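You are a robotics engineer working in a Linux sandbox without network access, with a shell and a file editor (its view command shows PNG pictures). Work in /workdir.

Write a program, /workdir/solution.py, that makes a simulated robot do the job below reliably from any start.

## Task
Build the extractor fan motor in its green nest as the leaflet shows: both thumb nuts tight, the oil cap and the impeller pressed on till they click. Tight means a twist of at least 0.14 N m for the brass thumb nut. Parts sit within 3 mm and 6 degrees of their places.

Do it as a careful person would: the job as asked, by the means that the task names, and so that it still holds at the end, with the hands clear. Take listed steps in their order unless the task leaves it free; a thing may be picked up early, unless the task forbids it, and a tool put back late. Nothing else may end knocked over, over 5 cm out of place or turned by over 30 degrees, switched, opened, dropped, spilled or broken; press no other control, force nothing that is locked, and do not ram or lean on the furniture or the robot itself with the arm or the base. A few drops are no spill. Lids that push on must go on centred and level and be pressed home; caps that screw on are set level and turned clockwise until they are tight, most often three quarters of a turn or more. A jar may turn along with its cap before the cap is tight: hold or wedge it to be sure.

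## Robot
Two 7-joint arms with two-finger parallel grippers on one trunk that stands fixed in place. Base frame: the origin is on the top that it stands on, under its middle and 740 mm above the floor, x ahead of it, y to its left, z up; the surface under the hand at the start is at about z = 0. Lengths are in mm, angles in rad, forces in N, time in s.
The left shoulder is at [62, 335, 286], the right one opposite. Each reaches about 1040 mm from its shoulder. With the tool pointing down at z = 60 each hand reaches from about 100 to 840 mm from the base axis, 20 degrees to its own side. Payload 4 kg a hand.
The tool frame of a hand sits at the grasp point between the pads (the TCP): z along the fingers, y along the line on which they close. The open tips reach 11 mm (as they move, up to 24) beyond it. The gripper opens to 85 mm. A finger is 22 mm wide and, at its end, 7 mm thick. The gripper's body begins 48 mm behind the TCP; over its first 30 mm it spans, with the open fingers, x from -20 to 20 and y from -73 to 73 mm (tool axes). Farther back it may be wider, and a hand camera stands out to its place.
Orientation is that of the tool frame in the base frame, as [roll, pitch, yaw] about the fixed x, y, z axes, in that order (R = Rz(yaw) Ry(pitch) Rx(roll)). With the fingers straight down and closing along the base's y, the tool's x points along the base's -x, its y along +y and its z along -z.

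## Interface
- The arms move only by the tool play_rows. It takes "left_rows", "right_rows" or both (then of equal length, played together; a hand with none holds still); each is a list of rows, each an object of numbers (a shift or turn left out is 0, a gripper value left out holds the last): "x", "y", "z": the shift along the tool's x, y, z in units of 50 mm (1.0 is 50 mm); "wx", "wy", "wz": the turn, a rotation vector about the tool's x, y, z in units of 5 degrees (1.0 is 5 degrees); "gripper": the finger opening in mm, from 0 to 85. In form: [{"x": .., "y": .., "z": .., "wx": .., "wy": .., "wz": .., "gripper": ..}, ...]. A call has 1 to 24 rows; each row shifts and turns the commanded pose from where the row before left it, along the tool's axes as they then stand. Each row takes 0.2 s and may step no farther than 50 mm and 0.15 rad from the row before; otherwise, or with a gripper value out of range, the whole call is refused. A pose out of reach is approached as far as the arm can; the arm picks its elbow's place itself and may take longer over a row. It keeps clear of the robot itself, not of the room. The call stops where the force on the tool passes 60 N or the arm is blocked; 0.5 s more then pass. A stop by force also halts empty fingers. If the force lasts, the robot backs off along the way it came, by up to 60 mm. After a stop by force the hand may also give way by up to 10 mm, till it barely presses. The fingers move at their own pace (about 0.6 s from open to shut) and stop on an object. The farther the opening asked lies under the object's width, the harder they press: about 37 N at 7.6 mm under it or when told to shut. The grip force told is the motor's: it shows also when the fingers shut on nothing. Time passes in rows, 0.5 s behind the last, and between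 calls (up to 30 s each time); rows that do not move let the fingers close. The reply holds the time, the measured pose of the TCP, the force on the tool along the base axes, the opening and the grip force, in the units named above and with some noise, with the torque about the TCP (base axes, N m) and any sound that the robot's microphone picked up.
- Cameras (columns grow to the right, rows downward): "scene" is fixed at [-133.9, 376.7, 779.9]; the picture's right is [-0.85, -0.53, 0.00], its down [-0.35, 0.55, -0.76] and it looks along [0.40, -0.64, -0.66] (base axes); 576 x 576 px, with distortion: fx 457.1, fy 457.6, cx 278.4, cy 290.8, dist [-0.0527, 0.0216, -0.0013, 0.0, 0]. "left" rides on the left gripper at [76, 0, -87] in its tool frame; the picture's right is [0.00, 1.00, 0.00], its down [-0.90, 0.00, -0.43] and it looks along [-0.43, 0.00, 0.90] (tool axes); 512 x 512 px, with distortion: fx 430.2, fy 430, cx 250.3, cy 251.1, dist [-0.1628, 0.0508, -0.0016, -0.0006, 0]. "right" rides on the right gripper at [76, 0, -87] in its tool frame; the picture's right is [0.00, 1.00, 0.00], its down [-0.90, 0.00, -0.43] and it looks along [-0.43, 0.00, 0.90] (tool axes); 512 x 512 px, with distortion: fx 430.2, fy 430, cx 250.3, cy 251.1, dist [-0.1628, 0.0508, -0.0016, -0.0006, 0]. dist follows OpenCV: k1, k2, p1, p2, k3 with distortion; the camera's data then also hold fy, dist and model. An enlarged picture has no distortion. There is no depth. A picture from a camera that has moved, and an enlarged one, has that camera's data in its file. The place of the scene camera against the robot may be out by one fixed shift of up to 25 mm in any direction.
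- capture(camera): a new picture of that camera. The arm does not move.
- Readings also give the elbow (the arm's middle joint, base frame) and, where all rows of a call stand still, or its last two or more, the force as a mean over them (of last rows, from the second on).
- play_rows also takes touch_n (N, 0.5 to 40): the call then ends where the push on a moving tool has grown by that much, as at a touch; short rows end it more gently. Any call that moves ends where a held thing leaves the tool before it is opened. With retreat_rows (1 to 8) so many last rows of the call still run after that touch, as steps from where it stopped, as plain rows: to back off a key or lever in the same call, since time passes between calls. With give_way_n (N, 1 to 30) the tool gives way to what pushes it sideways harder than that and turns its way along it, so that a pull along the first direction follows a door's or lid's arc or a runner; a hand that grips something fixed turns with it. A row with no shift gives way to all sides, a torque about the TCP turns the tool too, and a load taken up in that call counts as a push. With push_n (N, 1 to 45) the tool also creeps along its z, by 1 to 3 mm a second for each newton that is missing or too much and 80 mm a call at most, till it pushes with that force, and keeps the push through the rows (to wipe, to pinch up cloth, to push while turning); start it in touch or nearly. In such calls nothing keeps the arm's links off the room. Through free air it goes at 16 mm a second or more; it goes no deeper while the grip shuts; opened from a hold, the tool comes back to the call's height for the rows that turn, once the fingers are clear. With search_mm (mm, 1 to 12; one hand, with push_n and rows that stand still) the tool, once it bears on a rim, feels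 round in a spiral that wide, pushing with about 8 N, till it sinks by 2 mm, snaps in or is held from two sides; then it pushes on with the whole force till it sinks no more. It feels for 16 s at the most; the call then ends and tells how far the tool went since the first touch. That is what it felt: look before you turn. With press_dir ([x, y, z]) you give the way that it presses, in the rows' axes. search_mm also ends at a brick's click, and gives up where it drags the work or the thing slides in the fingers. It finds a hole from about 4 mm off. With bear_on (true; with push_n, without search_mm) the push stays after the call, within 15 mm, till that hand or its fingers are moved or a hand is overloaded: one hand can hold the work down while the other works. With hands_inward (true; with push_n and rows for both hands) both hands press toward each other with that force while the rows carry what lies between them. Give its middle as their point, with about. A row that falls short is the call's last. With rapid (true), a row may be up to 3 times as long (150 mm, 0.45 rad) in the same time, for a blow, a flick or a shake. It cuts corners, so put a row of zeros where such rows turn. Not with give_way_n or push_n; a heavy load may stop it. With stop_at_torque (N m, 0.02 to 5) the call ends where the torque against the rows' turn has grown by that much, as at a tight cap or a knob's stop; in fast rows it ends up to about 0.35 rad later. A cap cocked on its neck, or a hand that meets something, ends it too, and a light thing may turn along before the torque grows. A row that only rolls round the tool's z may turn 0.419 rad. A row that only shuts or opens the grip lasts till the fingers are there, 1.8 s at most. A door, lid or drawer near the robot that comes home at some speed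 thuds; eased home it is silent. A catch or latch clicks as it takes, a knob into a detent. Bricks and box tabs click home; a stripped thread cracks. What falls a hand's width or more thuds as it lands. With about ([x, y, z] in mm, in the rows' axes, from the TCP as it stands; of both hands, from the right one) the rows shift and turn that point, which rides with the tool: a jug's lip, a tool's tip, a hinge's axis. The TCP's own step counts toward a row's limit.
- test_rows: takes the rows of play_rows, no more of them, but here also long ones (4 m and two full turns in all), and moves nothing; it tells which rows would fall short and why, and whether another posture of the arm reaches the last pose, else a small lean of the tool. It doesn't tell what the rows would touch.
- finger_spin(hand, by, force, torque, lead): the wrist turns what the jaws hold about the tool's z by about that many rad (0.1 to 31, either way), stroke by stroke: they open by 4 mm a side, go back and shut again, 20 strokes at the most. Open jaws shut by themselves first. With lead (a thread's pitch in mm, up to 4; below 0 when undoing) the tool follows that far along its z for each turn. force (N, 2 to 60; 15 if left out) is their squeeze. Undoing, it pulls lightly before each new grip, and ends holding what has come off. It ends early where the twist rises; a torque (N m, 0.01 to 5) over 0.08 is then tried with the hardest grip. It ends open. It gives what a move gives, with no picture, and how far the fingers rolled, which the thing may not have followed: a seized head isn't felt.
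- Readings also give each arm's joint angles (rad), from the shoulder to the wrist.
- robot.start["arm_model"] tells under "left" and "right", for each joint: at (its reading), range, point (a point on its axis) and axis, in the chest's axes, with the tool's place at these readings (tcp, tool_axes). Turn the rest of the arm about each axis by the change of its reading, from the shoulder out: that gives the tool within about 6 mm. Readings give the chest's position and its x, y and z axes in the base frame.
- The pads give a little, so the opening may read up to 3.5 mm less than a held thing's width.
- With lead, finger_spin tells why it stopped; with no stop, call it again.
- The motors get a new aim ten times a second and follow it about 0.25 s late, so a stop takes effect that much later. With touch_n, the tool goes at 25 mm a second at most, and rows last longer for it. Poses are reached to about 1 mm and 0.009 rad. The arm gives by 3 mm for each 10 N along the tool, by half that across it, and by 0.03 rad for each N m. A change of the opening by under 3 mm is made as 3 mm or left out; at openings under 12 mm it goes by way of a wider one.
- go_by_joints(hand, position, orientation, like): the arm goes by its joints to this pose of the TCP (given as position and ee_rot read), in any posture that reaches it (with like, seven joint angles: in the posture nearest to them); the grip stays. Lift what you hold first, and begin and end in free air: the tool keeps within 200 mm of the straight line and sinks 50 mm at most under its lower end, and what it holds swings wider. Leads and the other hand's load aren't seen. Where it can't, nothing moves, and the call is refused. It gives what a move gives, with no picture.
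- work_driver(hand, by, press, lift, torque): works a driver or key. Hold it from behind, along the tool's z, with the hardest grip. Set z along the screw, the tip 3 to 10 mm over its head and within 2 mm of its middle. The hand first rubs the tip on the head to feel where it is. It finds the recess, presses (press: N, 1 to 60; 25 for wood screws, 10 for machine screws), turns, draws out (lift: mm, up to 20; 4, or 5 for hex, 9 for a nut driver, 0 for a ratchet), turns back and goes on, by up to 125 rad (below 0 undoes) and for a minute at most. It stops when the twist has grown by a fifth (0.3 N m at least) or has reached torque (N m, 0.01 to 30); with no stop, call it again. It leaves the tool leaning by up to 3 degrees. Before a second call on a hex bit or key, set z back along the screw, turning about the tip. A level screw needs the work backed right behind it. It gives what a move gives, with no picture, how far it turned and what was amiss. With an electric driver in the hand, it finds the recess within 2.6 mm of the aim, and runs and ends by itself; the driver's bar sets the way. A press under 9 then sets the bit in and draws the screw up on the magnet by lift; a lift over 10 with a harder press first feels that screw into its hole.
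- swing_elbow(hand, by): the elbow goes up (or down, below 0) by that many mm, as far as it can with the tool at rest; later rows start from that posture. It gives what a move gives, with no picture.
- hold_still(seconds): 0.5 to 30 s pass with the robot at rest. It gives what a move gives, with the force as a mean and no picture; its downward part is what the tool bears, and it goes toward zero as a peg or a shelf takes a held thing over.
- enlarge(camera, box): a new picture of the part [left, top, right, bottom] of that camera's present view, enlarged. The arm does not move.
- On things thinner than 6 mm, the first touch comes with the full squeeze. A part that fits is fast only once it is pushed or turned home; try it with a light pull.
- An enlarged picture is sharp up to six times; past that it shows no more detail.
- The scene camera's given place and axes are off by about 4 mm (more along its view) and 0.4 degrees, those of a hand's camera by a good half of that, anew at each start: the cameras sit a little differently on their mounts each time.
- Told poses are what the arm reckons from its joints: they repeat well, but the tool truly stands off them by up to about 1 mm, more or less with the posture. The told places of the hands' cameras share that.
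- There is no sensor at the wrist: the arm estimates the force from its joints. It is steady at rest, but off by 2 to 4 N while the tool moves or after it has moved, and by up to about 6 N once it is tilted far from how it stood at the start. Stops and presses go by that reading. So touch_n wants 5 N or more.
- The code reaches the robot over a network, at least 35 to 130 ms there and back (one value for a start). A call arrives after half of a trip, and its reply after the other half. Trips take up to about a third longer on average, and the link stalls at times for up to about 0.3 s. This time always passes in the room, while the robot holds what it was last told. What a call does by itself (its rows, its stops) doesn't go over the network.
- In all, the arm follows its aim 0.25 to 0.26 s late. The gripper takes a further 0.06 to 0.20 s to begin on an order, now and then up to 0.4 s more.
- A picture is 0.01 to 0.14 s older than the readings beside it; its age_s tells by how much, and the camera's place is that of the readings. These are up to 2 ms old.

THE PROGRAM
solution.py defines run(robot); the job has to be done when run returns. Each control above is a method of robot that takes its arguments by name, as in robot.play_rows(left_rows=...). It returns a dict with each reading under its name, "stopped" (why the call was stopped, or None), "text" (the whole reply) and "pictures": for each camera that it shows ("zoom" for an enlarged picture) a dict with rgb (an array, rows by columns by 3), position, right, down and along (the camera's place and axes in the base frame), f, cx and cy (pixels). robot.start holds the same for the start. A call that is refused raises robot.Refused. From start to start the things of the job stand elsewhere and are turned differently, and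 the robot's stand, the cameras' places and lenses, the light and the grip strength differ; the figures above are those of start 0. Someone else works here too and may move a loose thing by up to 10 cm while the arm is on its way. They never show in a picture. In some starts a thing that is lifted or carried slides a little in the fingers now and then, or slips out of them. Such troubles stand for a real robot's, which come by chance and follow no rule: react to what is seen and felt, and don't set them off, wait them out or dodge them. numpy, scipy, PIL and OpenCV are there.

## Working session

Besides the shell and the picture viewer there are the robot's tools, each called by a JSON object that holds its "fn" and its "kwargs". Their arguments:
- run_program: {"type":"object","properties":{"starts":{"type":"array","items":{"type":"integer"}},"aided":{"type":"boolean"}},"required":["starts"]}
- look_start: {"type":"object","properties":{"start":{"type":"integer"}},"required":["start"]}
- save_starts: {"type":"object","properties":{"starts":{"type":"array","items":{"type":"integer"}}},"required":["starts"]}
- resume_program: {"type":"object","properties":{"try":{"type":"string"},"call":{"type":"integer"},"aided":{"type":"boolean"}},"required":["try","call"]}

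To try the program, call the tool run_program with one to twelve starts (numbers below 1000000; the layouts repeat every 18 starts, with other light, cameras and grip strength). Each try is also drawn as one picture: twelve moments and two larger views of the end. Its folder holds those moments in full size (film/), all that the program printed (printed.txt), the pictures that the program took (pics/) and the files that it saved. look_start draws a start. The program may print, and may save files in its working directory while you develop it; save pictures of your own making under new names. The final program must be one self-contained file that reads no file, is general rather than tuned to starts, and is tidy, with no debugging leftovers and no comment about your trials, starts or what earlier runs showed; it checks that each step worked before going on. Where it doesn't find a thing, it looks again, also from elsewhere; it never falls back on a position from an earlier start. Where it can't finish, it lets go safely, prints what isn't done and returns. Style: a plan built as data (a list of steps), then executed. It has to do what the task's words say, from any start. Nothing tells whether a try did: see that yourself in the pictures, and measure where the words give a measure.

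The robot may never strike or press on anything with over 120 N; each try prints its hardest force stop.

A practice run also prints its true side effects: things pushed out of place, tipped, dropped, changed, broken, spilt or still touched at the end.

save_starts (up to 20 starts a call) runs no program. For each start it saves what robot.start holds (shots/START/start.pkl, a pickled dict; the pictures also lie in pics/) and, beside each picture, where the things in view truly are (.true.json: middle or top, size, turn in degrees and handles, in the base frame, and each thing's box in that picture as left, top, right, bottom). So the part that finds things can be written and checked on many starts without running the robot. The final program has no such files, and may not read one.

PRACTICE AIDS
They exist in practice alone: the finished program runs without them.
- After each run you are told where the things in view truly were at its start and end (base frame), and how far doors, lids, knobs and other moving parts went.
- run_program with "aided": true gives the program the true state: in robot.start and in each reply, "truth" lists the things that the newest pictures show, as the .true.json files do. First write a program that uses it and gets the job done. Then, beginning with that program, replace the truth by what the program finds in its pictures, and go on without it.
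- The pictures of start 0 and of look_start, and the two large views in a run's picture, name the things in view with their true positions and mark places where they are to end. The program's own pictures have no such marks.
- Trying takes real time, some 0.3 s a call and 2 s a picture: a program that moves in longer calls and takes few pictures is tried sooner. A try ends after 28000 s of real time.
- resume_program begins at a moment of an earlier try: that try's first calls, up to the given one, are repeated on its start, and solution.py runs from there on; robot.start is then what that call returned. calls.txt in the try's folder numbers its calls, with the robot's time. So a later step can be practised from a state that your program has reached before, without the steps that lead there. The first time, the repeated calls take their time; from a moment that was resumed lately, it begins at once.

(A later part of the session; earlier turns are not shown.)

```bash
cd /workdir && ls && wc -l src/*.py dev/*.py
```

```text
__pycache__
dev
pics
runs
shots
solution.py
src
start0
tmp
    11 src/00_head.py
   240 src/10_geometry.py
   178 src/20_parts.py
   201 src/30_vision.py
   237 src/35_finding.py
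   162 src/40_arm.py
   162 src/50_grasping.py
   365 src/60_building.py
     6 dev/brief.py
    96 dev/dbg.py
    14 dev/e1.py
    17 dev/e2.py
    20 dev/e3.py
    26 dev/e4.py
    26 dev/e5.py
    26 dev/e6.py
    29 dev/e7.py
     6 dev/e8.py
    11 dev/e9.py
    92 dev/lib.py
    16 dev/mont.py
    14 dev/sf1.py
    19 dev/sf2.py
    21 dev/sf3.py
    27 dev/sf4.py
   141 dev/shapefit.py
     9 dev/t1.py
     5 dev/t10.py
    10 dev/t11.py
     6 dev/t12.py
     7 dev/t13.py
     6 dev/t14.py
     3 dev/t15.py
     7 dev/t16.py
    10 dev/t17.py
     7 dev/t2.py
    40 dev/t3.py
    33 dev/t4.py
     6 dev/t5.py
    15 dev/t6.py
     2 dev/t7.py
     7 dev/t8.py
    31 dev/t9.py
   140 dev/xlib.py
  2507 total
```

```bash
cd /workdir && cat src/00_head.py src/10_geometry.py src/20_parts.py
```

```text
"""Builds the extractor fan motor in its green nest, step by step as the leaflet shows."""
import itertools
import math
from dataclasses import dataclass
from functools import cached_property, lru_cache

import cv2
import numpy as np
from scipy.spatial.transform import Rotation


# ---------------------------------------------------------------- geometry

UP = np.array([0.0, 0.0, 1.0])


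def unit(v):
    v = np.asarray(v, float)
    return v / np.maximum(np.linalg.norm(v, axis=-1, keepdims=True), 1e-9)


def wrap(angle, period=2 * math.pi):
    return (angle + period / 2) % period - period / 2


def turn(vector):
    return Rotation.from_rotvec(vector).as_matrix()


def turn_of(matrix):
    return Rotation.from_matrix(matrix).as_rotvec()


def about_y(angle):
    c, s = math.cos(angle), math.sin(angle)
    return np.array([[c, 0, s], [0, 1, 0], [-s, 0, c]])


def about_z(angle):
    c, s = math.cos(angle), math.sin(angle)
    return np.array([[c, -s, 0], [s, c, 0], [0, 0, 1]])


def swing(a, b):
    """The shortest turn that takes direction a to direction b."""
    axis = np.cross(a, b)
    if np.linalg.norm(axis) < 1e-6 and np.dot(a, b) < 0:
        axis = np.cross(a, [1.0, 0.3, 0.1])
    return turn(unit(axis) * math.acos(np.clip(np.dot(a, b), -1, 1)))


class Pose:
    """A place p (mm) and axes R."""

    def __init__(self, p=(0, 0, 0), R=None):
        self.p = np.array(p, float)
        self.R = np.eye(3) if R is None else R

    def __matmul__(self, other):
        return Pose(self.R @ other.p + self.p, self.R @ other.R)

    def __call__(self, points):
        return np.asarray(points, float) @ self.R.T + self.p

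    def inverse(self):
        return Pose(-self.R.T @ self.p, self.R.T)

    def shifted(self, by):
        return Pose(self.p + by, self.R)

    def raised(self, by):
        return self.shifted(UP * by)

    @property
    def yaw(self):
        level = swing(self.R[:, 2], UP) @ self.R
        return math.atan2(level[1, 0], level[0, 0])

    @property
    def tilt(self):
        return math.acos(np.clip(self.R[2, 2], -1, 1))


def standing(x, y, z=0.0, yaw=0.0):
    return Pose((x, y, z), about_z(yaw))


# ---------------------------------------------------------------- solids

def line_samples(a, b, pitch):
    a, b = np.array(a, float), np.array(b, float)
    n = max(1, round(np.linalg.norm(b - a) / pitch))
    share = (np.arange(n) + 0.5)[:, None] / n
    return np.hstack([a + share * (b - a), np.tile(unit(b - a), (n, 1))])


class Region:
    """A flat figure with a quick test for points well inside it."""

    def __init__(self, outline):
        self.outline = np.array(outline, float)
        self.grain = max(0.04, np.ptp(self.outline, axis=0).max() / 1500)
        self.origin = self.outline.min(0) - 3 * self.grain

    @cached_property
    def mask(self):
        corners = (self.outline - self.origin) / self.grain
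        mask = np.zeros(corners.max(0).astype(int)[::-1] + 5, np.uint8)
        cv2.fillPoly(mask, [np.round(corners * 16).astype(np.int32)], 1, shift=4)
        return cv2.erode(mask, np.ones((5, 5), np.uint8)) > 0

    def holds(self, a, b):
        i = np.clip((a - self.origin[0]) / self.grain + 0.5, 0, self.mask.shape[1] - 1)
        j = np.clip((b - self.origin[1]) / self.grain + 0.5, 0, self.mask.shape[0] - 1)
        return self.mask[j.astype(int), i.astype(int)]


class Lathe:
    """A turned solid, given by its (radius, height) profile; plain lists corners that show no edge."""

    def __init__(self, profile, x=0.0, y=0.0, plain=()):
        self.profile, self.centre, self.plain = np.array(profile, float), np.array([x, y, 0.0]), plain
        r, z = self.profile.T
        self.low = self.centre + [-r.max(), -r.max(), z.min()]
        self.high = self.centre + [r.max(), r.max(), z.max()]
        self.region = Region(np.where(self.profile[:, :1] == 0, self.profile - [1, 0], self.profile))

    def holds(self, points):
        d = points - self.centre
        return self.region.holds(np.hypot(d[:, 0], d[:, 1]), d[:, 2])

    def edges(self, pitch):
        found = []
        for k, (r, z) in enumerate(self.profile):
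            if r > 0 and k not in self.plain:
                a = np.linspace(0, 2 * math.pi, max(8, round(2 * math.pi * r / pitch)), endpoint=False)
                c, s = np.cos(a), np.sin(a)
                found.append(np.column_stack([r * c, r * s, z + 0 * a, -s, c, 0 * a]) + [*self.centre, 0, 0, 0])
        return found

    def outlines(self, eye, pitch):
        """The lines along which the round walls turn away from the eye."""
        found = []
        d = eye - self.centre
        for (r, z0), (r1, z1) in zip(self.profile, self.profile[1:]):
            if r > 0 and r == r1 and z1 > z0 and math.hypot(d[0], d[1]) > 1.2 * r:
                for side in (-1, 1):
                    a = math.atan2(d[1], d[0]) + side * math.acos(r / math.hypot(d[0], d[1]))
                    foot = self.centre + [r * math.cos(a), r * math.sin(a), 0]
                    found.append(line_samples(foot + UP * z0, foot + UP * z1, pitch))
        return found


class Prism:
    """A flat outline drawn up from z0 to z1."""

    def __init__(self, outline, z0, z1, uprights=True):
        self.region, self.uprights = Region(outline), uprights
        self.low = np.append(self.region.outline.min(0), z0)
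        self.high = np.append(self.region.outline.max(0), z1)

    def holds(self, points):
        between = (points[:, 2] > self.low[2] + 0.08) & (points[:, 2] < self.high[2] - 0.08)
        return between & self.region.holds(points[:, 0], points[:, 1])

    def edges(self, pitch):
        found, corners = [], self.region.outline
        for a, b in zip(corners, np.roll(corners, -1, 0)):
            found += [line_samples([*a, z], [*b, z], pitch) for z in (self.low[2], self.high[2])]
            if self.uprights:
                found.append(line_samples([*a, self.low[2]], [*a, self.high[2]], pitch))
        return found

    def outlines(self, eye, pitch):
        return []


def box(x0, x1, y0, y1, z0, z1, uprights=True):
    return Prism([(x0, y0), (x1, y0), (x1, y1), (x0, y1)], z0, z1, uprights)


def mirrored(half):
    """A whole outline from its half at x > 0."""
    return list(half) + [(-x, y) for x, y in half[::-1]]


class Shape:
    """Solids less hollows. It knows which of its edges an eye can see.

    lines are further edges; cores are solids that hide things but show no edges.
    """

    def __init__(self, solids, hollows=(), lines=(), cores=(), pitch=1.0):
        self.solids, self.hollows, self.lines, self.pitch = list(solids), list(hollows), lines, pitch
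        self.bulk = self.solids + list(cores)
        ends = np.reshape(lines, (-1, 3))
        self.low = np.vstack([s.low for s in self.bulk] + [ends]).min(0)
        self.high = np.vstack([s.high for s in self.bulk] + [ends]).max(0)
        self.middle = (self.low + self.high) / 2

    def holds(self, points):
        inside = np.zeros(len(points), bool)
        for solid in self.bulk:
            inside |= solid.holds(points)
        for hollow in self.hollows:
            inside &= ~hollow.holds(points)
        return inside

    @cached_property
    def edges(self):
        found = [e for s in self.solids + self.hollows for e in s.edges(self.pitch)]
        return np.vstack(found + [line_samples(a, b, self.pitch) for a, b in self.lines])

    @cached_property
    def lumps(self):
        """Point sets whose convex hulls make up the shape, roughly."""
        lumps = [np.vstack(solid.edges(3.0))[:, :3] for solid in self.bulk]
        return lumps + ([np.reshape(self.lines, (-1, 3))] if self.lines else [])

    @cached_property
    def cloud(self):
        """Points on the edges and through the inside, for keeping clear of the shape."""
        inner = [np.stack(np.meshgrid(*(np.linspace(a + 0.2, b - 0.2, 1 + math.ceil((b - a) / 6))
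                                        for a, b in zip(s.low, s.high))), -1).reshape(-1, 3) for s in self.bulk]
        grid = np.vstack(inner)
        points = np.vstack([grid[self.holds(grid)], self.samples(np.array([1e3, 0, 0]))[:, :3]])
        return points[np.unique(np.round(points / 1.8), axis=0, return_index=True)[1]]

    def samples(self, eye):
        """Rows of (point, direction) on the edges and outlines, hidden ones too."""
        return np.vstack([self.edges] + [e for s in self.solids for e in s.outlines(eye, self.pitch)])

    def hides(self, points, eye):
        rays = eye - points
        length = np.linalg.norm(rays, axis=1)
        rays = rays / length[:, None] + 1e-9
        hidden = np.zeros(len(points), bool)
        for solid in self.bulk:
            a, b = (solid.low - points) / rays, (solid.high - points) / rays
            enter = np.maximum(np.minimum(a, b).max(1), 0.3)
            leave = np.minimum(np.maximum(a, b).min(1), length)
            hit = np.flatnonzero((leave > enter) & ~hidden)
            if len(hit):
                steps = np.linspace(0.01, 0.98, 14) ** 1.5
                t = enter[hit, None] + steps * (leave - enter)[hit, None]
                probes = (points[hit, None] + t[..., None] * rays[hit, None]).reshape(-1, 3)
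                inside = solid.holds(probes)
                for hollow in self.hollows:
                    inside &= ~hollow.holds(probes)
                hidden[hit] = inside.reshape(len(hit), -1).any(1)
        return hidden
# ---------------------------------------------------------------- the parts
# Each part's origin lies at its foot, on its axis. The nest's x runs along the studs, its y toward the posts.

STUD_X, STUD_TOP, SHAFT_TOP = 32.0, 71.0, 95.0


def nest_shape():
    solids = [box(-67.3, 67.3, -34.4, 59.4, 0.8, 7.6, uprights=False)]
    pocket = [(22.3, -15.1), (46.1, -15.1), (46.1, 15.1), (22.3, 15.1),
              (22.3, 9.7), (40.6, 9.7), (40.6, -9.7), (22.3, -9.7)]
    bolt = [(4.45 * math.sin(k * math.pi / 3), 4.45 * math.cos(k * math.pi / 3)) for k in range(6)]
    for side in (-1, 1):
        solids.append(Lathe([(0, 9), (5, 9), (5, 33.7), (4.2, 34.5), (0, 34.5)], side * 33, 36))
        solids.append(Prism([(side * x, y) for x, y in pocket], 9, 16.5))
        solids += [Prism(np.add(bolt, (side * 58, y)), 9, 11.7) for y in (-25, 50)]
    return Shape(solids, pitch=1.8)


def bracket_shape():
    solids = [Lathe([(6.3, 3), (8.8, 3), (8.8, 11.5), (7.3, 11.5), (6.3, 10.5)])]
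    for side in (-1, 1):
        solids += [box(side * 8.5, side * 39.6, -8.95, 8.95, 0, 8.8),
                   Lathe([(0, 8.8), (6.95, 8.8), (6.95, 24.7), (6.2, 25.5), (0, 25.5)], side * STUD_X),
                   Lathe([(0, 25.5), (2.4, 25.5), (2.4, 69.7), (1.55, STUD_TOP), (0, STUD_TOP)], side * STUD_X)]
    return Shape(solids, cores=[box(-9, 9, -8.95, 8.95, 0, 3)], pitch=1.2)


def core_shape():
    half = [(36.9, -20), (39, -17.9), (39, 42.9), (36.9, 45), (21, 45),
            (21, 39.9), (26.9, 39.9), (26.9, 30), (21, 30), (21, 20)]
    holes = [Lathe([(0, -0.4), (r, -0.4), (r, 0), (r, 16), (r, 16.4), (0, 16.4)], x, plain=(1, 4))
             for r, x in ((14.45, 0), (2.75, STUD_X), (2.75, -STUD_X))]
    return Shape([Prism(mirrored(half), 0, 16)], holes, pitch=1.5)


def coil_shape():
    solids = []
    for side in (-1, 1):
        solids += [box(side * 18.2, side * 19.9, -12.8, 12.8, 0, 33.8),
                   box(side * 19.9, side * 26.3, -4.3, 4.3, 10.4, 23.2),
                   box(side * 18.8, side * 19.3, 12.8, 24, 14.4, 19.4)]
    return Shape(solids, cores=[box(-17, 17, -12, 12, 6, 28), box(-17, 17, -8, 8, 2, 32)], pitch=1.2)


def rotor_shape():
    return Shape([Lathe([(0, 0), (2, 0), (3, 1), (3, 17), (0, 17)], plain=(1, 3)),
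                  Lathe([(0, 17), (11.5, 17), (13, 18.6), (13, 20), (13.8, 20), (13.8, 36), (13, 36),
                         (13, 37.4), (11.5, 39), (0, 39)], plain=(3, 6)),
                  Lathe([(0, 39), (3, 39), (3, 93.9), (2, SHAFT_TOP), (0, SHAFT_TOP)])])


def bridge_shape():
    solids = [Lathe([(6.3, 14), (11.8, 14), (11.8, 27), (7.3, 27), (6.3, 26)])]
    for side in (-1, 1):
        solids += [Lathe([(2.9, 0), (7.85, 0), (7.85, 19), (2.9, 19)], side * STUD_X),
                   box(side * 9, side * 28, -6.4, 6.4, 12, 18, uprights=False)]
    return Shape(solids)


def impeller_shape():
    blade = np.array([(7.3, -3.4, 1.6), (22.1, -10.4, 1.6), (32.1, -14, 1.8), (40.6, -9, 4), (42, 0, 6.4),
                      (40.7, 10, 9), (32.7, 14.6, 10.8), (24.3, 12.4, 11.6), (7.2, 3.9, 10.9)])
    blades = [blade @ about_z(k * 2 * math.pi / 5).T for k in range(5)]
    hub = Lathe([(0, 0), (9, 0), (9, 12.3), (9, 22.2), (7.5, 23.7), (0, 23.7)], plain=(1,))
    return Shape([hub], lines=[pair for b in blades for pair in zip(b, b[1:])])


def ring_shape(*profile):
    return Shape([Lathe(profile)], pitch=0.7)


@dataclass(eq=False)
class Grip:
    """Pads close on a width round point, along across (None: any way square to the axis); tips go bite beyond it."""
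    point: tuple
    width: float
    bite: float
    across: tuple = None


@dataclass
class Tint:
    """Ranges of a colour against the table's: hue in degrees (0 is red, 90 yellow), the others as logarithms."""
    hue: tuple
    strength: tuple
    brightness: tuple

    def matches(self, red, green, blue):
        colour = math.degrees(math.atan2(green - blue, red - green)), math.hypot(green - blue, red - green), green
        return all(low <= value <= high for value, (low, high) in zip(colour, (self.hue, self.strength, self.brightness)))


@dataclass(eq=False)
class Kind:
    """folds counts the like positions round the axis (0: round); falls are the tilts at which it can also lie;
    brass marks points whose colour tells the front from the back."""
    name: str
    shape: Shape
    folds: int
    tint: Tint
    grips: tuple = ()
    falls: tuple = ()
    count: int = 1
    brass: list = None

    def resting(self, fall):
        axes = turn([fall, 0, 0])
        middle = axes @ self.shape.middle
        return Pose((-middle[0], -middle[1], -(self.shape.edges[:, :3] @ axes[2]).min()) if fall else (0, 0, 0), axes)


GREY = Tint((-180, 180), (0, 0.13), (-0.8, 0.6))
SIDE, OVER = math.pi / 2, math.pi
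X, Y = (1, 0, 0), (0, 1, 0)

NEST = Kind('nest', nest_shape(), 1, Tint((135, 180), (0.12, 0.7), (-1, 0)))
BLOCK = Kind('rotor block', Shape([box(-25, 25, -25, 25, 0, 20)], pitch=1.5), 4, Tint((35, 62), (0.2, 0.6), (-0.7, 0.1)))
BRACKET = Kind('studded bracket', bracket_shape(), 2, GREY,
               (Grip((0, 0, 6), 17.9, 4, Y), Grip((STUD_X, 0, 19), 13.9, 6), Grip((-STUD_X, 0, 19), 13.9, 6)), (SIDE,))
CORE = Kind('stator core', core_shape(), 1, GREY, (Grip((0, 0, 9), 40, 6, Y), Grip((0, 10, 9), 78, 6, X)))
COIL = Kind('field coil', coil_shape(), 1, Tint((-160, -85), (0.16, 1.1), (-0.8, 0.2)),
            (Grip((0, 0, 29), 39.8, 4.8, X),), (SIDE,), brass=[(x, y, 18) for x in (-19, 19) for y in (19, 21, 23)])
ROTOR = Kind('rotor', rotor_shape(), 0, GREY, (Grip((0, 0, 62), 6, 10),), (SIDE,))
BRIDGE = Kind('bridge bracket', bridge_shape(), 2, GREY,
              (Grip((0, 0, 21.5), 23.6, 5.5), Grip((0, 0, 11), 79.7, 5, X)), (SIDE, OVER))
IMPELLER = Kind('impeller', impeller_shape(), 5, GREY, (Grip((0, 0, 18), 18, 4.5),), (OVER,))
BUSH = Kind('bronze bush', ring_shape((3.25, 0), (5.1, 0), (6.05, 1), (6.05, 8.8), (8.95, 8.8), (8.95, 16.4),
                                      (8.65, 16.7), (4.45, 16.7), (3.25, 15.5)),
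            0, Tint((35, 64), (0.25, 1), (-0.9, 0.5)), (Grip((0, 0, 13), 17.9, 3.2),), (SIDE, OVER), 2)
SPACER = Kind('shaft spacer', ring_shape((3.3, 0), (5.7, 0), (6, 0.3), (6, 9.7), (5.7, 10), (4.15, 10), (3.3, 9.2)),
              0, Tint((-20, 22), (0.25, 1.5), (-1.8, -0.2)), (Grip((0, 0, 6), 12, 4),), (SIDE,))
FELT = Kind('felt ring', ring_shape((3.4, 0), (8.5, 0), (8.8, 0.3), (8.8, 7.5), (8.5, 7.8), (4.25, 7.8), (3.4, 7)),
            0, Tint((40, 125), (0.03, 0.2), (-0.15, 0.5)), (Grip((0, 0, 4.5), 17.6, 2.8),), (SIDE,))
NUT = Kind('thumb nut', ring_shape((2.6, 0), (6, 0), (6, 8), (10, 8), (10, 19.3), (9.4, 19.9), (3.1, 19.9), (2.6, 19.4)),
           0, Tint((64, 98), (0.22, 1.1), (-0.7, 0.7)), (Grip((0, 0, 15), 20, 4.5),), (SIDE, OVER), 2)
CAP = Kind('oil cap', ring_shape((3.6, 0), (12.4, 0), (12.4, 18.45), (12.1, 18.75), (3.9, 18.75), (3.6, 18.45)),
           0, Tint((-180, 180), (0, 0.13), (-1.8, -0.4)), (Grip((0, 0, 12.5), 24.8, 5.5),), (SIDE,))
SHAFT_END = Kind('shaft end', Shape([Lathe([(0, 80), (3, 80), (3, 93.9), (2, SHAFT_TOP), (0, SHAFT_TOP)], plain=(1,))], pitch=0.3), 0, GREY)
KINDS = (NEST, BLOCK, CORE, IMPELLER, COIL, BRACKET, BRIDGE, ROTOR, CAP, NUT, BUSH, FELT, SPACER)


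# ---------------------------------------------------------------- the gripper, in tool axes
# Blocks are (x0, x1, y0, y1, z0, z1).

BODY = [(-20, 20, -45, 45, -78, -48), (-53, 100, -40, 40, -120, -76), (-48, 86, -48, 48, -175, -120),
        (-50, 50, -60, 60, -360, -175)]


def tip_reach(opening):
    """How far the finger tips stand out beyond the TCP."""
    return 24.3 - 57.15 + math.sqrt(57.15 ** 2 - (opening / 2 - 5.9) ** 2)


def finger_blocks(narrow, wide):
    """The room that the pads, their backs, the knuckles and the links take between two openings."""
    a, b, far, near = narrow / 2, wide / 2, tip_reach(narrow), tip_reach(wide)
    one = [(-11, 11, a, b + 7, near - 37.5, far), (-8, 8, a + 6, b + 13.5, near - 45, far - 6.5),
           (-17.5, 17.5, a, b + 18, near - 56, far - 39), (-13.5, 13.5, a + 14, b + 33, near - 62, far - 43),
           (-20, 20, min(a, 8), max(b + 33, 62), -80, far - 56)]
    return one + [(x0, x1, -y1, -y0, z0, z1) for x0, x1, y0, y1, z0, z1 in one]


@lru_cache(maxsize=32)
def fingers_shape(opening):
    grown = np.array(finger_blocks(opening, opening)) + 0.5 * np.array([-1, 1, -1, 1, -1, 1])
    return Shape([box(*block) for block in grown])


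def pads_shape(opening):
    """The edges of the two pads that the hand's own camera sees."""
    tip, lines = tip_reach(opening), []
    for side in (-1, 1):
        face, seam, back = (side * (opening / 2 + d) for d in (0.2, 1.75, 6.87))
        root = tip - 37.55
        lines += [((11, back, root + 1), (11, back, tip - 5)), ((11, seam, root + 1), (11, seam, tip - 5)),
                  ((11, seam, root), (11, back, root)), ((10, seam, root), (7, seam, root)),
                  ((-11, face, tip - 5), (-11, face, root + 4)), ((-7, face, tip), (7, face, tip))]
    return Shape([], lines=lines, pitch=0.6)
```

```bash
cd /workdir && cat src/30_vision.py src/35_finding.py
```

```text
# ---------------------------------------------------------------- seeing

class View:
    """One picture with its camera. covers lists the (shape, pose) pairs that stand in the way."""

    def __init__(self, picture, mount=Pose(), covers=()):
        u, _, v = np.linalg.svd(np.column_stack([picture[k] for k in ('right', 'down', 'along')]))
        self.camera = Pose(picture['position'], u @ v) @ mount
        self.f, self.centre = picture['f'], np.array([picture['cx'], picture['cy']])
        self.rgb, self.covers = picture['rgb'], list(covers)
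        self.size = np.array(self.rgb.shape[1::-1])

    @cached_property
    def light(self):
        return cv2.GaussianBlur(np.log(self.rgb.astype(np.float32) + 20), (0, 0), 0.8)

    @cached_property
    def sharp(self):
        """Where the picture has sharp edges, which shadows have not."""
        detail = self.light - cv2.GaussianBlur(self.light, (0, 0), 2.5)
        return cv2.dilate((np.linalg.norm(edge_field(detail), axis=2) > 0.36).astype(np.uint8), disc(2))

    @cached_property
    def bare(self):
        """Where the picture may show the bare table."""
        off = self.light - np.median(self.light[::4, ::4][self.sharp[::4, ::4] == 0], axis=0)
        return (self.sharp == 0) & (np.ptp(off, axis=2) < 0.13) & (off[..., 1] > -0.7)

    def project(self, points):
        local = (points - self.camera.p) @ self.camera.R
        return self.centre + self.f * local[..., :2] / np.maximum(local[..., 2:], 1)

    def shows(self, points, border=4):
        pixels = self.project(points)
        return ((pixels > border) & (pixels < self.size - 1 - border)).all(-1)

    def ground(self, pixel, z=0.0):
        """Where the ray through a pixel meets the height z."""
        ray = self.camera.R @ np.append((np.asarray(pixel) - self.centre) / self.f, 1)
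        return self.camera.p + ray * (z - self.camera.p[2]) / min(ray[2], -1e-3)

    def pixel_size(self, point):
        return (point - self.camera.p) @ self.camera.R[:, 2] / self.f

    def visible(self, bodies, covers=()):
        """The edge points of some (shape, pose) pairs that the picture should show, and their directions."""
        points, directions = [], []
        for shape, pose in bodies:
            samples = shape.samples(pose.inverse()(self.camera.p))
            points.append(pose(samples[:, :3]))
            directions.append(samples[:, 3:] @ pose.R.T)
        points, directions = np.vstack(points), np.vstack(directions)
        keep = np.flatnonzero(self.shows(points))
        for shape, pose in [*bodies, *covers, *self.covers]:
            local = pose.inverse()
            inside = local(points[keep])
            keep = keep[~shape.hides(inside, local(self.camera.p)) & ~shape.holds(inside)]
        return points[keep], directions[keep]

    def silhouette(self, shape, pose):
        """A mask of the picture's part that the shape's solids take up."""
        mask = np.zeros(self.rgb.shape[:2], np.uint8)
        for points in shape.lumps:
            cv2.fillConvexPoly(mask, cv2.convexHull(np.round(self.project(pose(points))).astype(np.int32)), 1)
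        return mask

    def colour(self, shape, pose):
        """A thing's colour against the bare table around it; None if it does not stand on bare table."""
        inside, size = self.silhouette(shape, pose), self.pixel_size(pose.p)
        left, top, width, height = cv2.boundingRect(inside)
        rim = int(25 / size)
        near = np.s_[max(0, top - rim):top + height + rim, max(0, left - rim):left + width + rim]
        inside, light = inside[near], self.light[near]
        away = cv2.distanceTransform(1 - inside, cv2.DIST_L2, 3) * size
        own, ring = cv2.erode(inside, disc(1)) > 0, (away > 5) & (away < 25)
        around = ring & self.bare[near]
        if own.sum() < 10 or around.sum() <= 0.25 * ring.sum():
            return None
        return np.median(light[own], axis=0) - np.median(light[around], axis=0)

    def normals(self, points, directions):
        pixels = self.project(points)
        along = unit(self.project(points + 0.1 * directions) - pixels)
        return pixels, np.column_stack([-along[:, 1], along[:, 0]])

    def nearest_edges(self, points, directions, reach):
        """For each model point: how far across (px) the picture's edge lies, how sure that is, and the normal."""
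        pixels, normals = self.normals(points, directions)
        along = normals[:, ::-1] * [1, -1]
        steps = np.arange(-int(2.5 * reach + 3), int(2.5 * reach + 3) + 1.0)
        strips = []
        for k in (-2, 0, 2):
            grid = (pixels[:, None] + steps[:, None] * normals[:, None] + k * along[:, None]).astype(np.float32)
            strips.append(cv2.remap(self.light, grid, None, cv2.INTER_LINEAR, borderMode=cv2.BORDER_REPLICATE))
        profile = sum(strips) / 3
        slope = np.linalg.norm(profile[:, 2:] - profile[:, :-2], axis=2)
        lengthwise = np.linalg.norm(strips[2] - strips[0], axis=2)[:, 2:-2] / 2
        before, here, after = slope[:, :-2], slope[:, 1:-1], slope[:, 2:]
        peak = (here > before) & (here >= after)
        where = steps[2:-2] + peak * 0.5 * (before - after) / np.where(peak, before - 2 * here + after, 1)
        strength = here ** 2 / (here ** 2 + 0.06 ** 2 + (3 * lengthwise) ** 2)
        weight = peak * strength * np.exp(-where ** 2 / (2 * reach ** 2))
        total = weight.sum(1)
        return (weight * where).sum(1) / (total + 1e-9), weight.max(1), normals

    def lock(self, points, directions, span):
        """The shift in the picture (px, up to span mm) that best lays the model's edges on the picture's."""
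        size = self.pixel_size(points.mean(0))
        shrink = max(1.0, 0.3 / size)
        light = cv2.resize(self.light, None, fx=1 / shrink, fy=1 / shrink, interpolation=cv2.INTER_AREA)
        field = cv2.GaussianBlur(edge_field(light), (0, 0), 0.8)
        pixels, normals = self.normals(points, directions)
        pixels = (pixels + 0.5) / shrink - 0.5
        r = int(span / size / shrink) + 1
        field = cv2.copyMakeBorder(field, r, r + 2, r, r + 2, cv2.BORDER_CONSTANT)
        pattern = np.zeros((light.shape[0] + 2, light.shape[1] + 2, 2), np.float32)
        i, j = np.round(pixels).astype(int).T
        np.add.at(pattern, (j, i), doubled(normals))
        scores = cv2.matchTemplate(field, pattern, cv2.TM_CCORR)
        return (np.array(cv2.minMaxLoc(scores)[3]) - r) * shrink


def disc(radius):
    return cv2.getStructuringElement(cv2.MORPH_ELLIPSE, (2 * radius + 1, 2 * radius + 1))


def doubled(normals):
    """Directions as vectors of twice their angle, so that opposite ones are alike."""
    x, y = normals[..., 0], normals[..., 1]
    return np.stack([x * x - y * y, 2 * x * y], -1)


def edge_field(light):
    """Per pixel: the doubled direction of the edge there, of length 0 (none) to 1 (clear)."""
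    dx, dy = (cv2.Sobel(light, cv2.CV_32F, *order, scale=0.25) for order in ((1, 0), (0, 1)))
    xx, yy, xy = (dx * dx).sum(2), (dy * dy).sum(2), (dx * dy).sum(2)
    return np.dstack([xx - yy, 2 * xy]) / (xx + yy + 0.07 ** 2)[..., None]


@dataclass
class Fit:
    pose: Pose
    score: float


def best(fits):
    return max(fits, key=lambda found: found.score)


def fit(bodies, pose, views, slack, tilt, spin, covers=(), span=0.0, pivot=None):
    """Lays a model on the edges in the views, starting from pose and kept near it.

    bodies is a shape, or (shape, pose) pairs that move as one. slack (mm along the base axes),
    tilt and spin (rad) tell how far off the start may be; span (mm) first searches that far sideways.
    The score is the share of the model's edges that the pictures show.
    """
    bodies = [(bodies, Pose())] if isinstance(bodies, Shape) else bodies
    pivot = bodies[0][0].middle if pivot is None else np.array(pivot, float)
    stiffness = np.diag(1 / np.array([*np.broadcast_to(slack, 3), tilt, tilt, spin], float) ** 2)
    start = pose

    def edges():
        found = [(v, *v.visible([(s, pose @ p) for s, p in bodies], covers)) for v in views]
        local = pose.inverse()
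        return [(v, local(points), directions @ pose.R) for v, points, directions in found if len(points) > 15]

    def step(rows):
        moved = np.append(pose(pivot) - start(pivot), turn_of(pose.R @ start.R.T))
        matrix, pull = stiffness.copy(), -stiffness @ moved
        for view, points, normals, offsets, weights in rows:
            local = (points - view.camera.p) @ view.camera.R
            across = np.column_stack([normals, -(normals * local[:, :2]).sum(1) / local[:, 2]])
            across = across @ view.camera.R.T * view.f / local[:, 2:]
            jacobian = np.hstack([across, np.cross(points - pose(pivot), across)])
            matrix += jacobian.T @ (jacobian * weights[:, None])
            pull += jacobian.T @ (weights * offsets)
        change = np.linalg.solve(matrix, pull)
        R = turn(change[3:]) @ pose.R
        return Pose(pose(pivot) + change[:3] - R @ pivot, R)

    seen = edges()
    if not seen:
        return Fit(pose, 0.0)
    if span:
        marks = [(v, points.mean(0), v.lock(pose(points), directions @ pose.R.T, span)) for v, points, directions in seen]
        for _ in range(3):
            pose = step([(view, np.tile(pose(mark), (2, 1)), np.eye(2),
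                          shift + view.project(start(mark)) - view.project(pose(mark)), np.ones(2))
                         for view, mark, shift in marks])
    for reaches in ((4, 4, 3, 3, 2), (2, 1.5, 1.5, 1, 1, 1)):
        seen = edges()
        for reach in reaches:
            rows = []
            for view, points, directions in seen:
                wide = max(1.0, reach * min(1.0, 0.25 / view.pixel_size(pose(pivot))))
                offsets, sure, normals = view.nearest_edges(pose(points), directions @ pose.R.T, wide)
                weights = sure / (sure + 0.3) * min(1, 250 / len(points)) / (0.5 + wide ** 2)
                rows.append((view, pose(points), normals, offsets, weights))
            pose = step(rows)
    sure = [view.nearest_edges(pose(points), directions @ pose.R.T, 1.3)[1] for view, points, directions in seen]
    return Fit(pose, float(np.concatenate(sure).mean()) if sure else 0.0)


# ---------------------------------------------------------------- finding things on the table

@dataclass(eq=False)
class Thing:
    kind: Kind
    pose: Pose

    @property
    def body(self):
        return self.kind.shape, self.pose

    @property
    def middle(self):
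        return self.pose(self.kind.shape.middle)

    @property
    def cloud(self):
        return self.pose(self.kind.shape.cloud)

    def overlaps(self, other):
        """Whether the two would have to run through each other."""
        if np.linalg.norm(self.middle - other.middle) > 140:
            return False
        mine, theirs = self.cloud, other.cloud
        if other.kind is NEST:
            return other.kind.shape.holds(other.pose.inverse()(mine[mine[:, 2] > 10])).sum() > 0.05 * len(mine)
        outline = cv2.convexHull(theirs[:, :2].astype(np.float32))
        return cv2.pointPolygonTest(outline, tuple(self.middle[:2]), True) > (-8 if other.kind is self.kind else 0)

    def views_of(self, views, share=0.6):
        """The views, three at most, that show the most of it."""
        shown = [(view.shows(self.cloud[::5]).mean(), view) for view in views]
        return [view for part, view in sorted(shown, key=lambda pair: -pair[0])[:3] if part >= share]

    def has_its_colour(self, views):
        colours = [colour for view in views if (colour := view.colour(*self.body)) is not None]
        return bool(colours) and self.kind.tint.matches(*np.median(colours, axis=0))

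    def right_way_round(self, views):
        """Its pose, or the pose half a turn on, whichever has the brass where the views show it."""
        def brassiness(pose):
            total = 0.0
            for view in views:
                pixels = view.project(pose(self.kind.brass)).astype(np.float32)[None]
                near = disc(math.ceil(1.2 / view.pixel_size(pose.p)))
                yellow = cv2.dilate(view.light[..., 0] - view.light[..., 2], near)
                total += cv2.remap(yellow, pixels, None, cv2.INTER_LINEAR, borderMode=cv2.BORDER_REPLICATE).sum()
            return total

        if self.kind.brass is None or self.pose.tilt > 0.3:
            return self.pose
        return max(self.pose, self.pose @ standing(0, 0, 0, math.pi), key=brassiness)


@lru_cache(maxsize=None)
def template(kind, fall):
    """Some of the level edges that show from above when the thing rests in that way: points and headings."""
    rest, shape, found = kind.resting(fall), kind.shape, []
    for k in range(3):
        eye = rest.inverse()(about_z(0.4 + k * 2.1) @ [150, 0, 420])
        samples = shape.samples(eye)
        samples = samples[~shape.hides(samples[:, :3], eye) & ~shape.holds(samples[:, :3])]
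        found.append(np.hstack([rest(samples[:, :3]), samples[:, 3:] @ rest.R.T]))
    found = np.vstack(found)
    found = found[np.abs(found[:, 5]) < 0.6]
    found = found[np.random.default_rng(0).permutation(len(found))[:90]]
    return found[:, :3], np.arctan2(found[:, 4], found[:, 3])


class Chart:
    """The edges of some views from above, laid over each other on level planes. Rows run along x."""
    CELL, FINE, LEVEL, RIM = 1.5, 0.75, 4.0, 56

    def __init__(self, views):
        self.views = views
        corners = [np.array([view.ground(pixel * view.size)[:2] for pixel in np.ndindex(2, 2)]) for view in views]
        self.origin = np.vstack(corners).min(0) - self.RIM * self.CELL
        self.cells = (np.ptp(np.vstack(corners), axis=0) / self.CELL).astype(int) + 2 * self.RIM
        self.plans = [self.plan(view, outline) for view, outline in zip(views, corners)]
        self.layers = {}

    def plan(self, view, outline):
        """A view's edges as if its camera looked straight down, and the ground point of their first cell."""
        low = outline.min(0)
        x, y = np.meshgrid(*(np.arange(a, b, self.FINE) for a, b in zip(low, outline.max(0))), indexing='ij')
        pixels = view.project(np.dstack([x, y, 0 * x])).astype(np.float32)
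        light = cv2.remap(view.light, pixels, None, cv2.INTER_LINEAR, borderMode=cv2.BORDER_REPLICATE)
        shown = ((pixels > 2) & (pixels < view.size - 3)).all(-1)
        field = np.dstack([edge_field(light), np.ones(x.shape, np.float32)]) * shown[..., None]
        return cv2.GaussianBlur(field, (0, 0), 1.2), low

    def layer(self, level):
        if level not in self.layers:
            total = np.zeros((*self.cells, 3), np.float32)
            for view, (field, low) in zip(self.views, self.plans):
                eye = view.camera.p
                scale = eye[2] / (eye[2] - level * self.LEVEL)
                shift = (eye[:2] + (self.origin - eye[:2]) * scale - low) / self.FINE
                step = scale * self.CELL / self.FINE
                total += cv2.warpAffine(field, np.array([[step, 0, shift[1]], [0, step, shift[0]]]), self.cells[::-1],
                                        flags=cv2.INTER_LINEAR | cv2.WARP_INVERSE_MAP)
            self.layers[level] = [total[..., k] / np.maximum(total[..., 2], 1) for k in (0, 1)]
        return self.layers[level]

    def proposals(self, kind, fall, number=50):
        """The poses at which the thing's level edges lie best on the chart's."""
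        points, headings = template(kind, fall)
        folds = kind.folds if fall in (0, OVER) else 1
        turns = math.ceil(2 * math.pi * np.linalg.norm(points[:, :2], axis=1).mean() / 3.5 / folds) if folds else 1
        yaws = np.arange(turns) * 2 * math.pi / max(folds, 1) / turns
        h, w = self.cells - 2 * self.RIM
        top, top_yaw = np.zeros((h, w), np.float32), np.zeros((h, w), np.float32)
        for yaw in yaws:
            total = np.zeros((h, w), np.float32)
            cells = np.round((points @ about_z(yaw).T) / [self.CELL, self.CELL, self.LEVEL]).astype(int)
            for (i, j, level), heading in zip(cells + [self.RIM, self.RIM, 0], 2 * (headings + yaw)):
                for field, share in zip(self.layer(level), (math.cos(heading), -math.sin(heading))):
                    cv2.scaleAdd(field[i:i + h, j:j + w], share, total, total)
            top_yaw[total > top] = yaw
            top = np.maximum(top, total)
        peaks = np.argwhere((top == cv2.dilate(top, np.ones((9, 9), np.uint8))) & (top > 0.03 * len(points)))
        peaks = peaks[np.argsort(-top[tuple(peaks.T)])[:number]]
        return [standing(*(self.origin + (peak + self.RIM) * self.CELL), 0, top_yaw[tuple(peak)]) @ kind.resting(fall)
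                for peak in peaks]


class Bench:
    """What is known of the table: the nest, the loose things, the parts built in and the open ground."""
    CELL, ORIGIN, CELLS = 4.0, np.array([-200.0, -1000.0]), (280, 440)
    SURE = 0.4

    def __init__(self, posts):
        self.nest, self.loose, self.built, self.posts = None, [], [], posts
        self.used = np.zeros((0, 2))
        self.open = np.zeros(self.CELLS, bool)
        self.ground = np.dstack([*(np.indices(self.CELLS) * self.CELL + self.ORIGIN[:, None, None]), np.zeros(self.CELLS)])
        self.heaps = np.zeros((0, 3))

    @property
    def fixed(self):
        return [self.nest] * bool(self.nest) + self.built

    @property
    def things(self):
        return self.fixed + self.loose

    def tallest_near(self, points):
        """The height of the tallest loose thing that may stand by now under any of the points."""
        near = (thing for thing in self.loose if np.linalg.norm((points - thing.middle)[:, :2], axis=1).min() < 160)
        return max((thing.cloud[:, 2].max() for thing in near), default=20)

    def missing(self, kind):
        return kind.count - sum(thing.kind is kind for thing in self.things)

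    def check(self, thing, views):
        """How well the views show the thing near its pose, and the better pose."""
        views = thing.views_of(views)
        if not views or not thing.has_its_colour(views):
            return Fit(thing.pose, 0.0)
        covers = [other.body for other in self.things if other is not thing and np.linalg.norm(other.middle - thing.middle) < 100]
        upright = thing.pose.tilt < 0.03
        return fit(thing.kind.shape, thing.right_way_round(views), views,
                   (3, 3, 0.5 if upright else 2), 0.002 if upright else 0.1, 0.1, covers)

    def update(self, views):
        """Forgets the things that the views no longer show, and looks in them for those not known."""
        self.loose = [thing for thing in self.loose
                      if not thing.views_of(views, 1.0) or self.check(thing, views).score > 0.8 * self.SURE]
        chart = Chart(views)
        for kind in KINDS:
            self.find(chart, kind, [0], self.SURE + 0.12)
        for kind in KINDS:
            self.find(chart, kind, [0, *kind.falls], self.SURE)
        self.map_ground(views)

    def find(self, chart, kind, falls, least):
        """Takes in the best matches for the things of this kind that are still missing."""
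        def room_for(thing):
            clear = all(np.linalg.norm(thing.middle[:2] - (x, y)) > radius for x, y, radius in self.posts)
            return clear and thing.middle[0] > -20 and not any(thing.overlaps(other) for other in self.things)

        found = []
        for fall in falls if self.missing(kind) else ():
            hopefuls = (Thing(kind, pose) for pose in chart.proposals(kind, fall))
            fits = (self.check(thing, chart.views) for thing in hopefuls if room_for(thing))
            tried = itertools.islice((seen for seen in fits if seen.score > 0), 3 + 2 * kind.count)
            found += [seen for seen in tried if seen.score > least + 0.08 * bool(fall)]
        for seen in sorted(found, key=lambda seen: -seen.score):
            thing = Thing(kind, seen.pose)
            if self.missing(kind) and room_for(thing):
                if kind is NEST:
                    self.nest = thing
                else:
                    self.loose.append(thing)
                self.used = np.vstack([self.used, thing.middle[:2]])

    def map_ground(self, views):
        """Ground is open where some view shows it plain. The rest is taken for steep heaps."""
        covered, plain = np.zeros(self.CELLS, bool), np.zeros(self.CELLS, bool)
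        for view in views:
            busy = view.sharp.copy()
            for thing in self.things:
                if view.shows(thing.middle, -150):
                    busy[cv2.dilate(view.silhouette(*thing.body), disc(13)) > 0] = 0
            busy = cv2.morphologyEx(busy, cv2.MORPH_CLOSE, disc(24))
            shown = view.shows(self.ground)
            i, j = view.project(self.ground[shown]).astype(int).T
            covered |= shown
            plain[shown] |= busy[j, i] == 0
        self.open[covered] = plain[covered]
        unknown = cv2.morphologyEx((~self.open).astype(np.uint8), cv2.MORPH_OPEN, np.ones((3, 3), np.uint8))
        _, patches, sizes, _ = cv2.connectedComponentsWithStats(1 - unknown)
        unknown[sizes[patches, cv2.CC_STAT_AREA] < 1500] = 1
        depth = cv2.distanceTransform(unknown, cv2.DIST_L2, 5) * self.CELL
        tops = (self.ground + np.clip(1.6 * depth, 22, 290)[..., None] * UP)[::2, ::2]
        self.heaps = tops[(depth[::2, ::2] > 0) & (depth[::2, ::2] < 220)]

    def obstacles(self, near, reach=330.0, without=None):
        """Points on whatever stands within reach of a place."""
        ring = np.array([(math.cos(a), math.sin(a), z) for a in np.arange(0, 6.28, 0.15) for z in range(10, 400, 15)])
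        points = np.vstack([self.heaps] + [ring * (radius, radius, 1) + (x, y, 0) for x, y, radius in self.posts]
                           + [thing.cloud for thing in self.things if thing is not without])
        return points[np.linalg.norm(points[:, :2] - near[:2], axis=1) < reach]

    def free_spots(self, near, without):
        """Places with bare table around them, in the area where the parts lie; the roomy and near ones first."""
        taken = np.zeros(self.CELLS, np.uint8)
        cells = np.round((self.obstacles(near, 1e4, without)[:, :2] - self.ORIGIN) / self.CELL).astype(int)
        taken[tuple(np.clip(cells, 0, np.subtract(self.CELLS, 1)).T)] = 1
        room = cv2.distanceTransform(1 - taken, cv2.DIST_L2, 5) * self.CELL
        area = cv2.convexHull(np.round((self.used - self.ORIGIN) / self.CELL).astype(np.int32)[:, ::-1])
        room *= cv2.fillConvexPoly(np.zeros(self.CELLS, np.uint8), area, 1) * self.open
        merit = (np.minimum(room, 75) - 0.06 * np.linalg.norm(self.ground - near, axis=2))[::5, ::5]
        spots = np.argwhere(room[::5, ::5] > 25)
        return [self.ground[5 * i, 5 * j] for i, j in spots[np.argsort(-merit[tuple(spots.T)])]]
```

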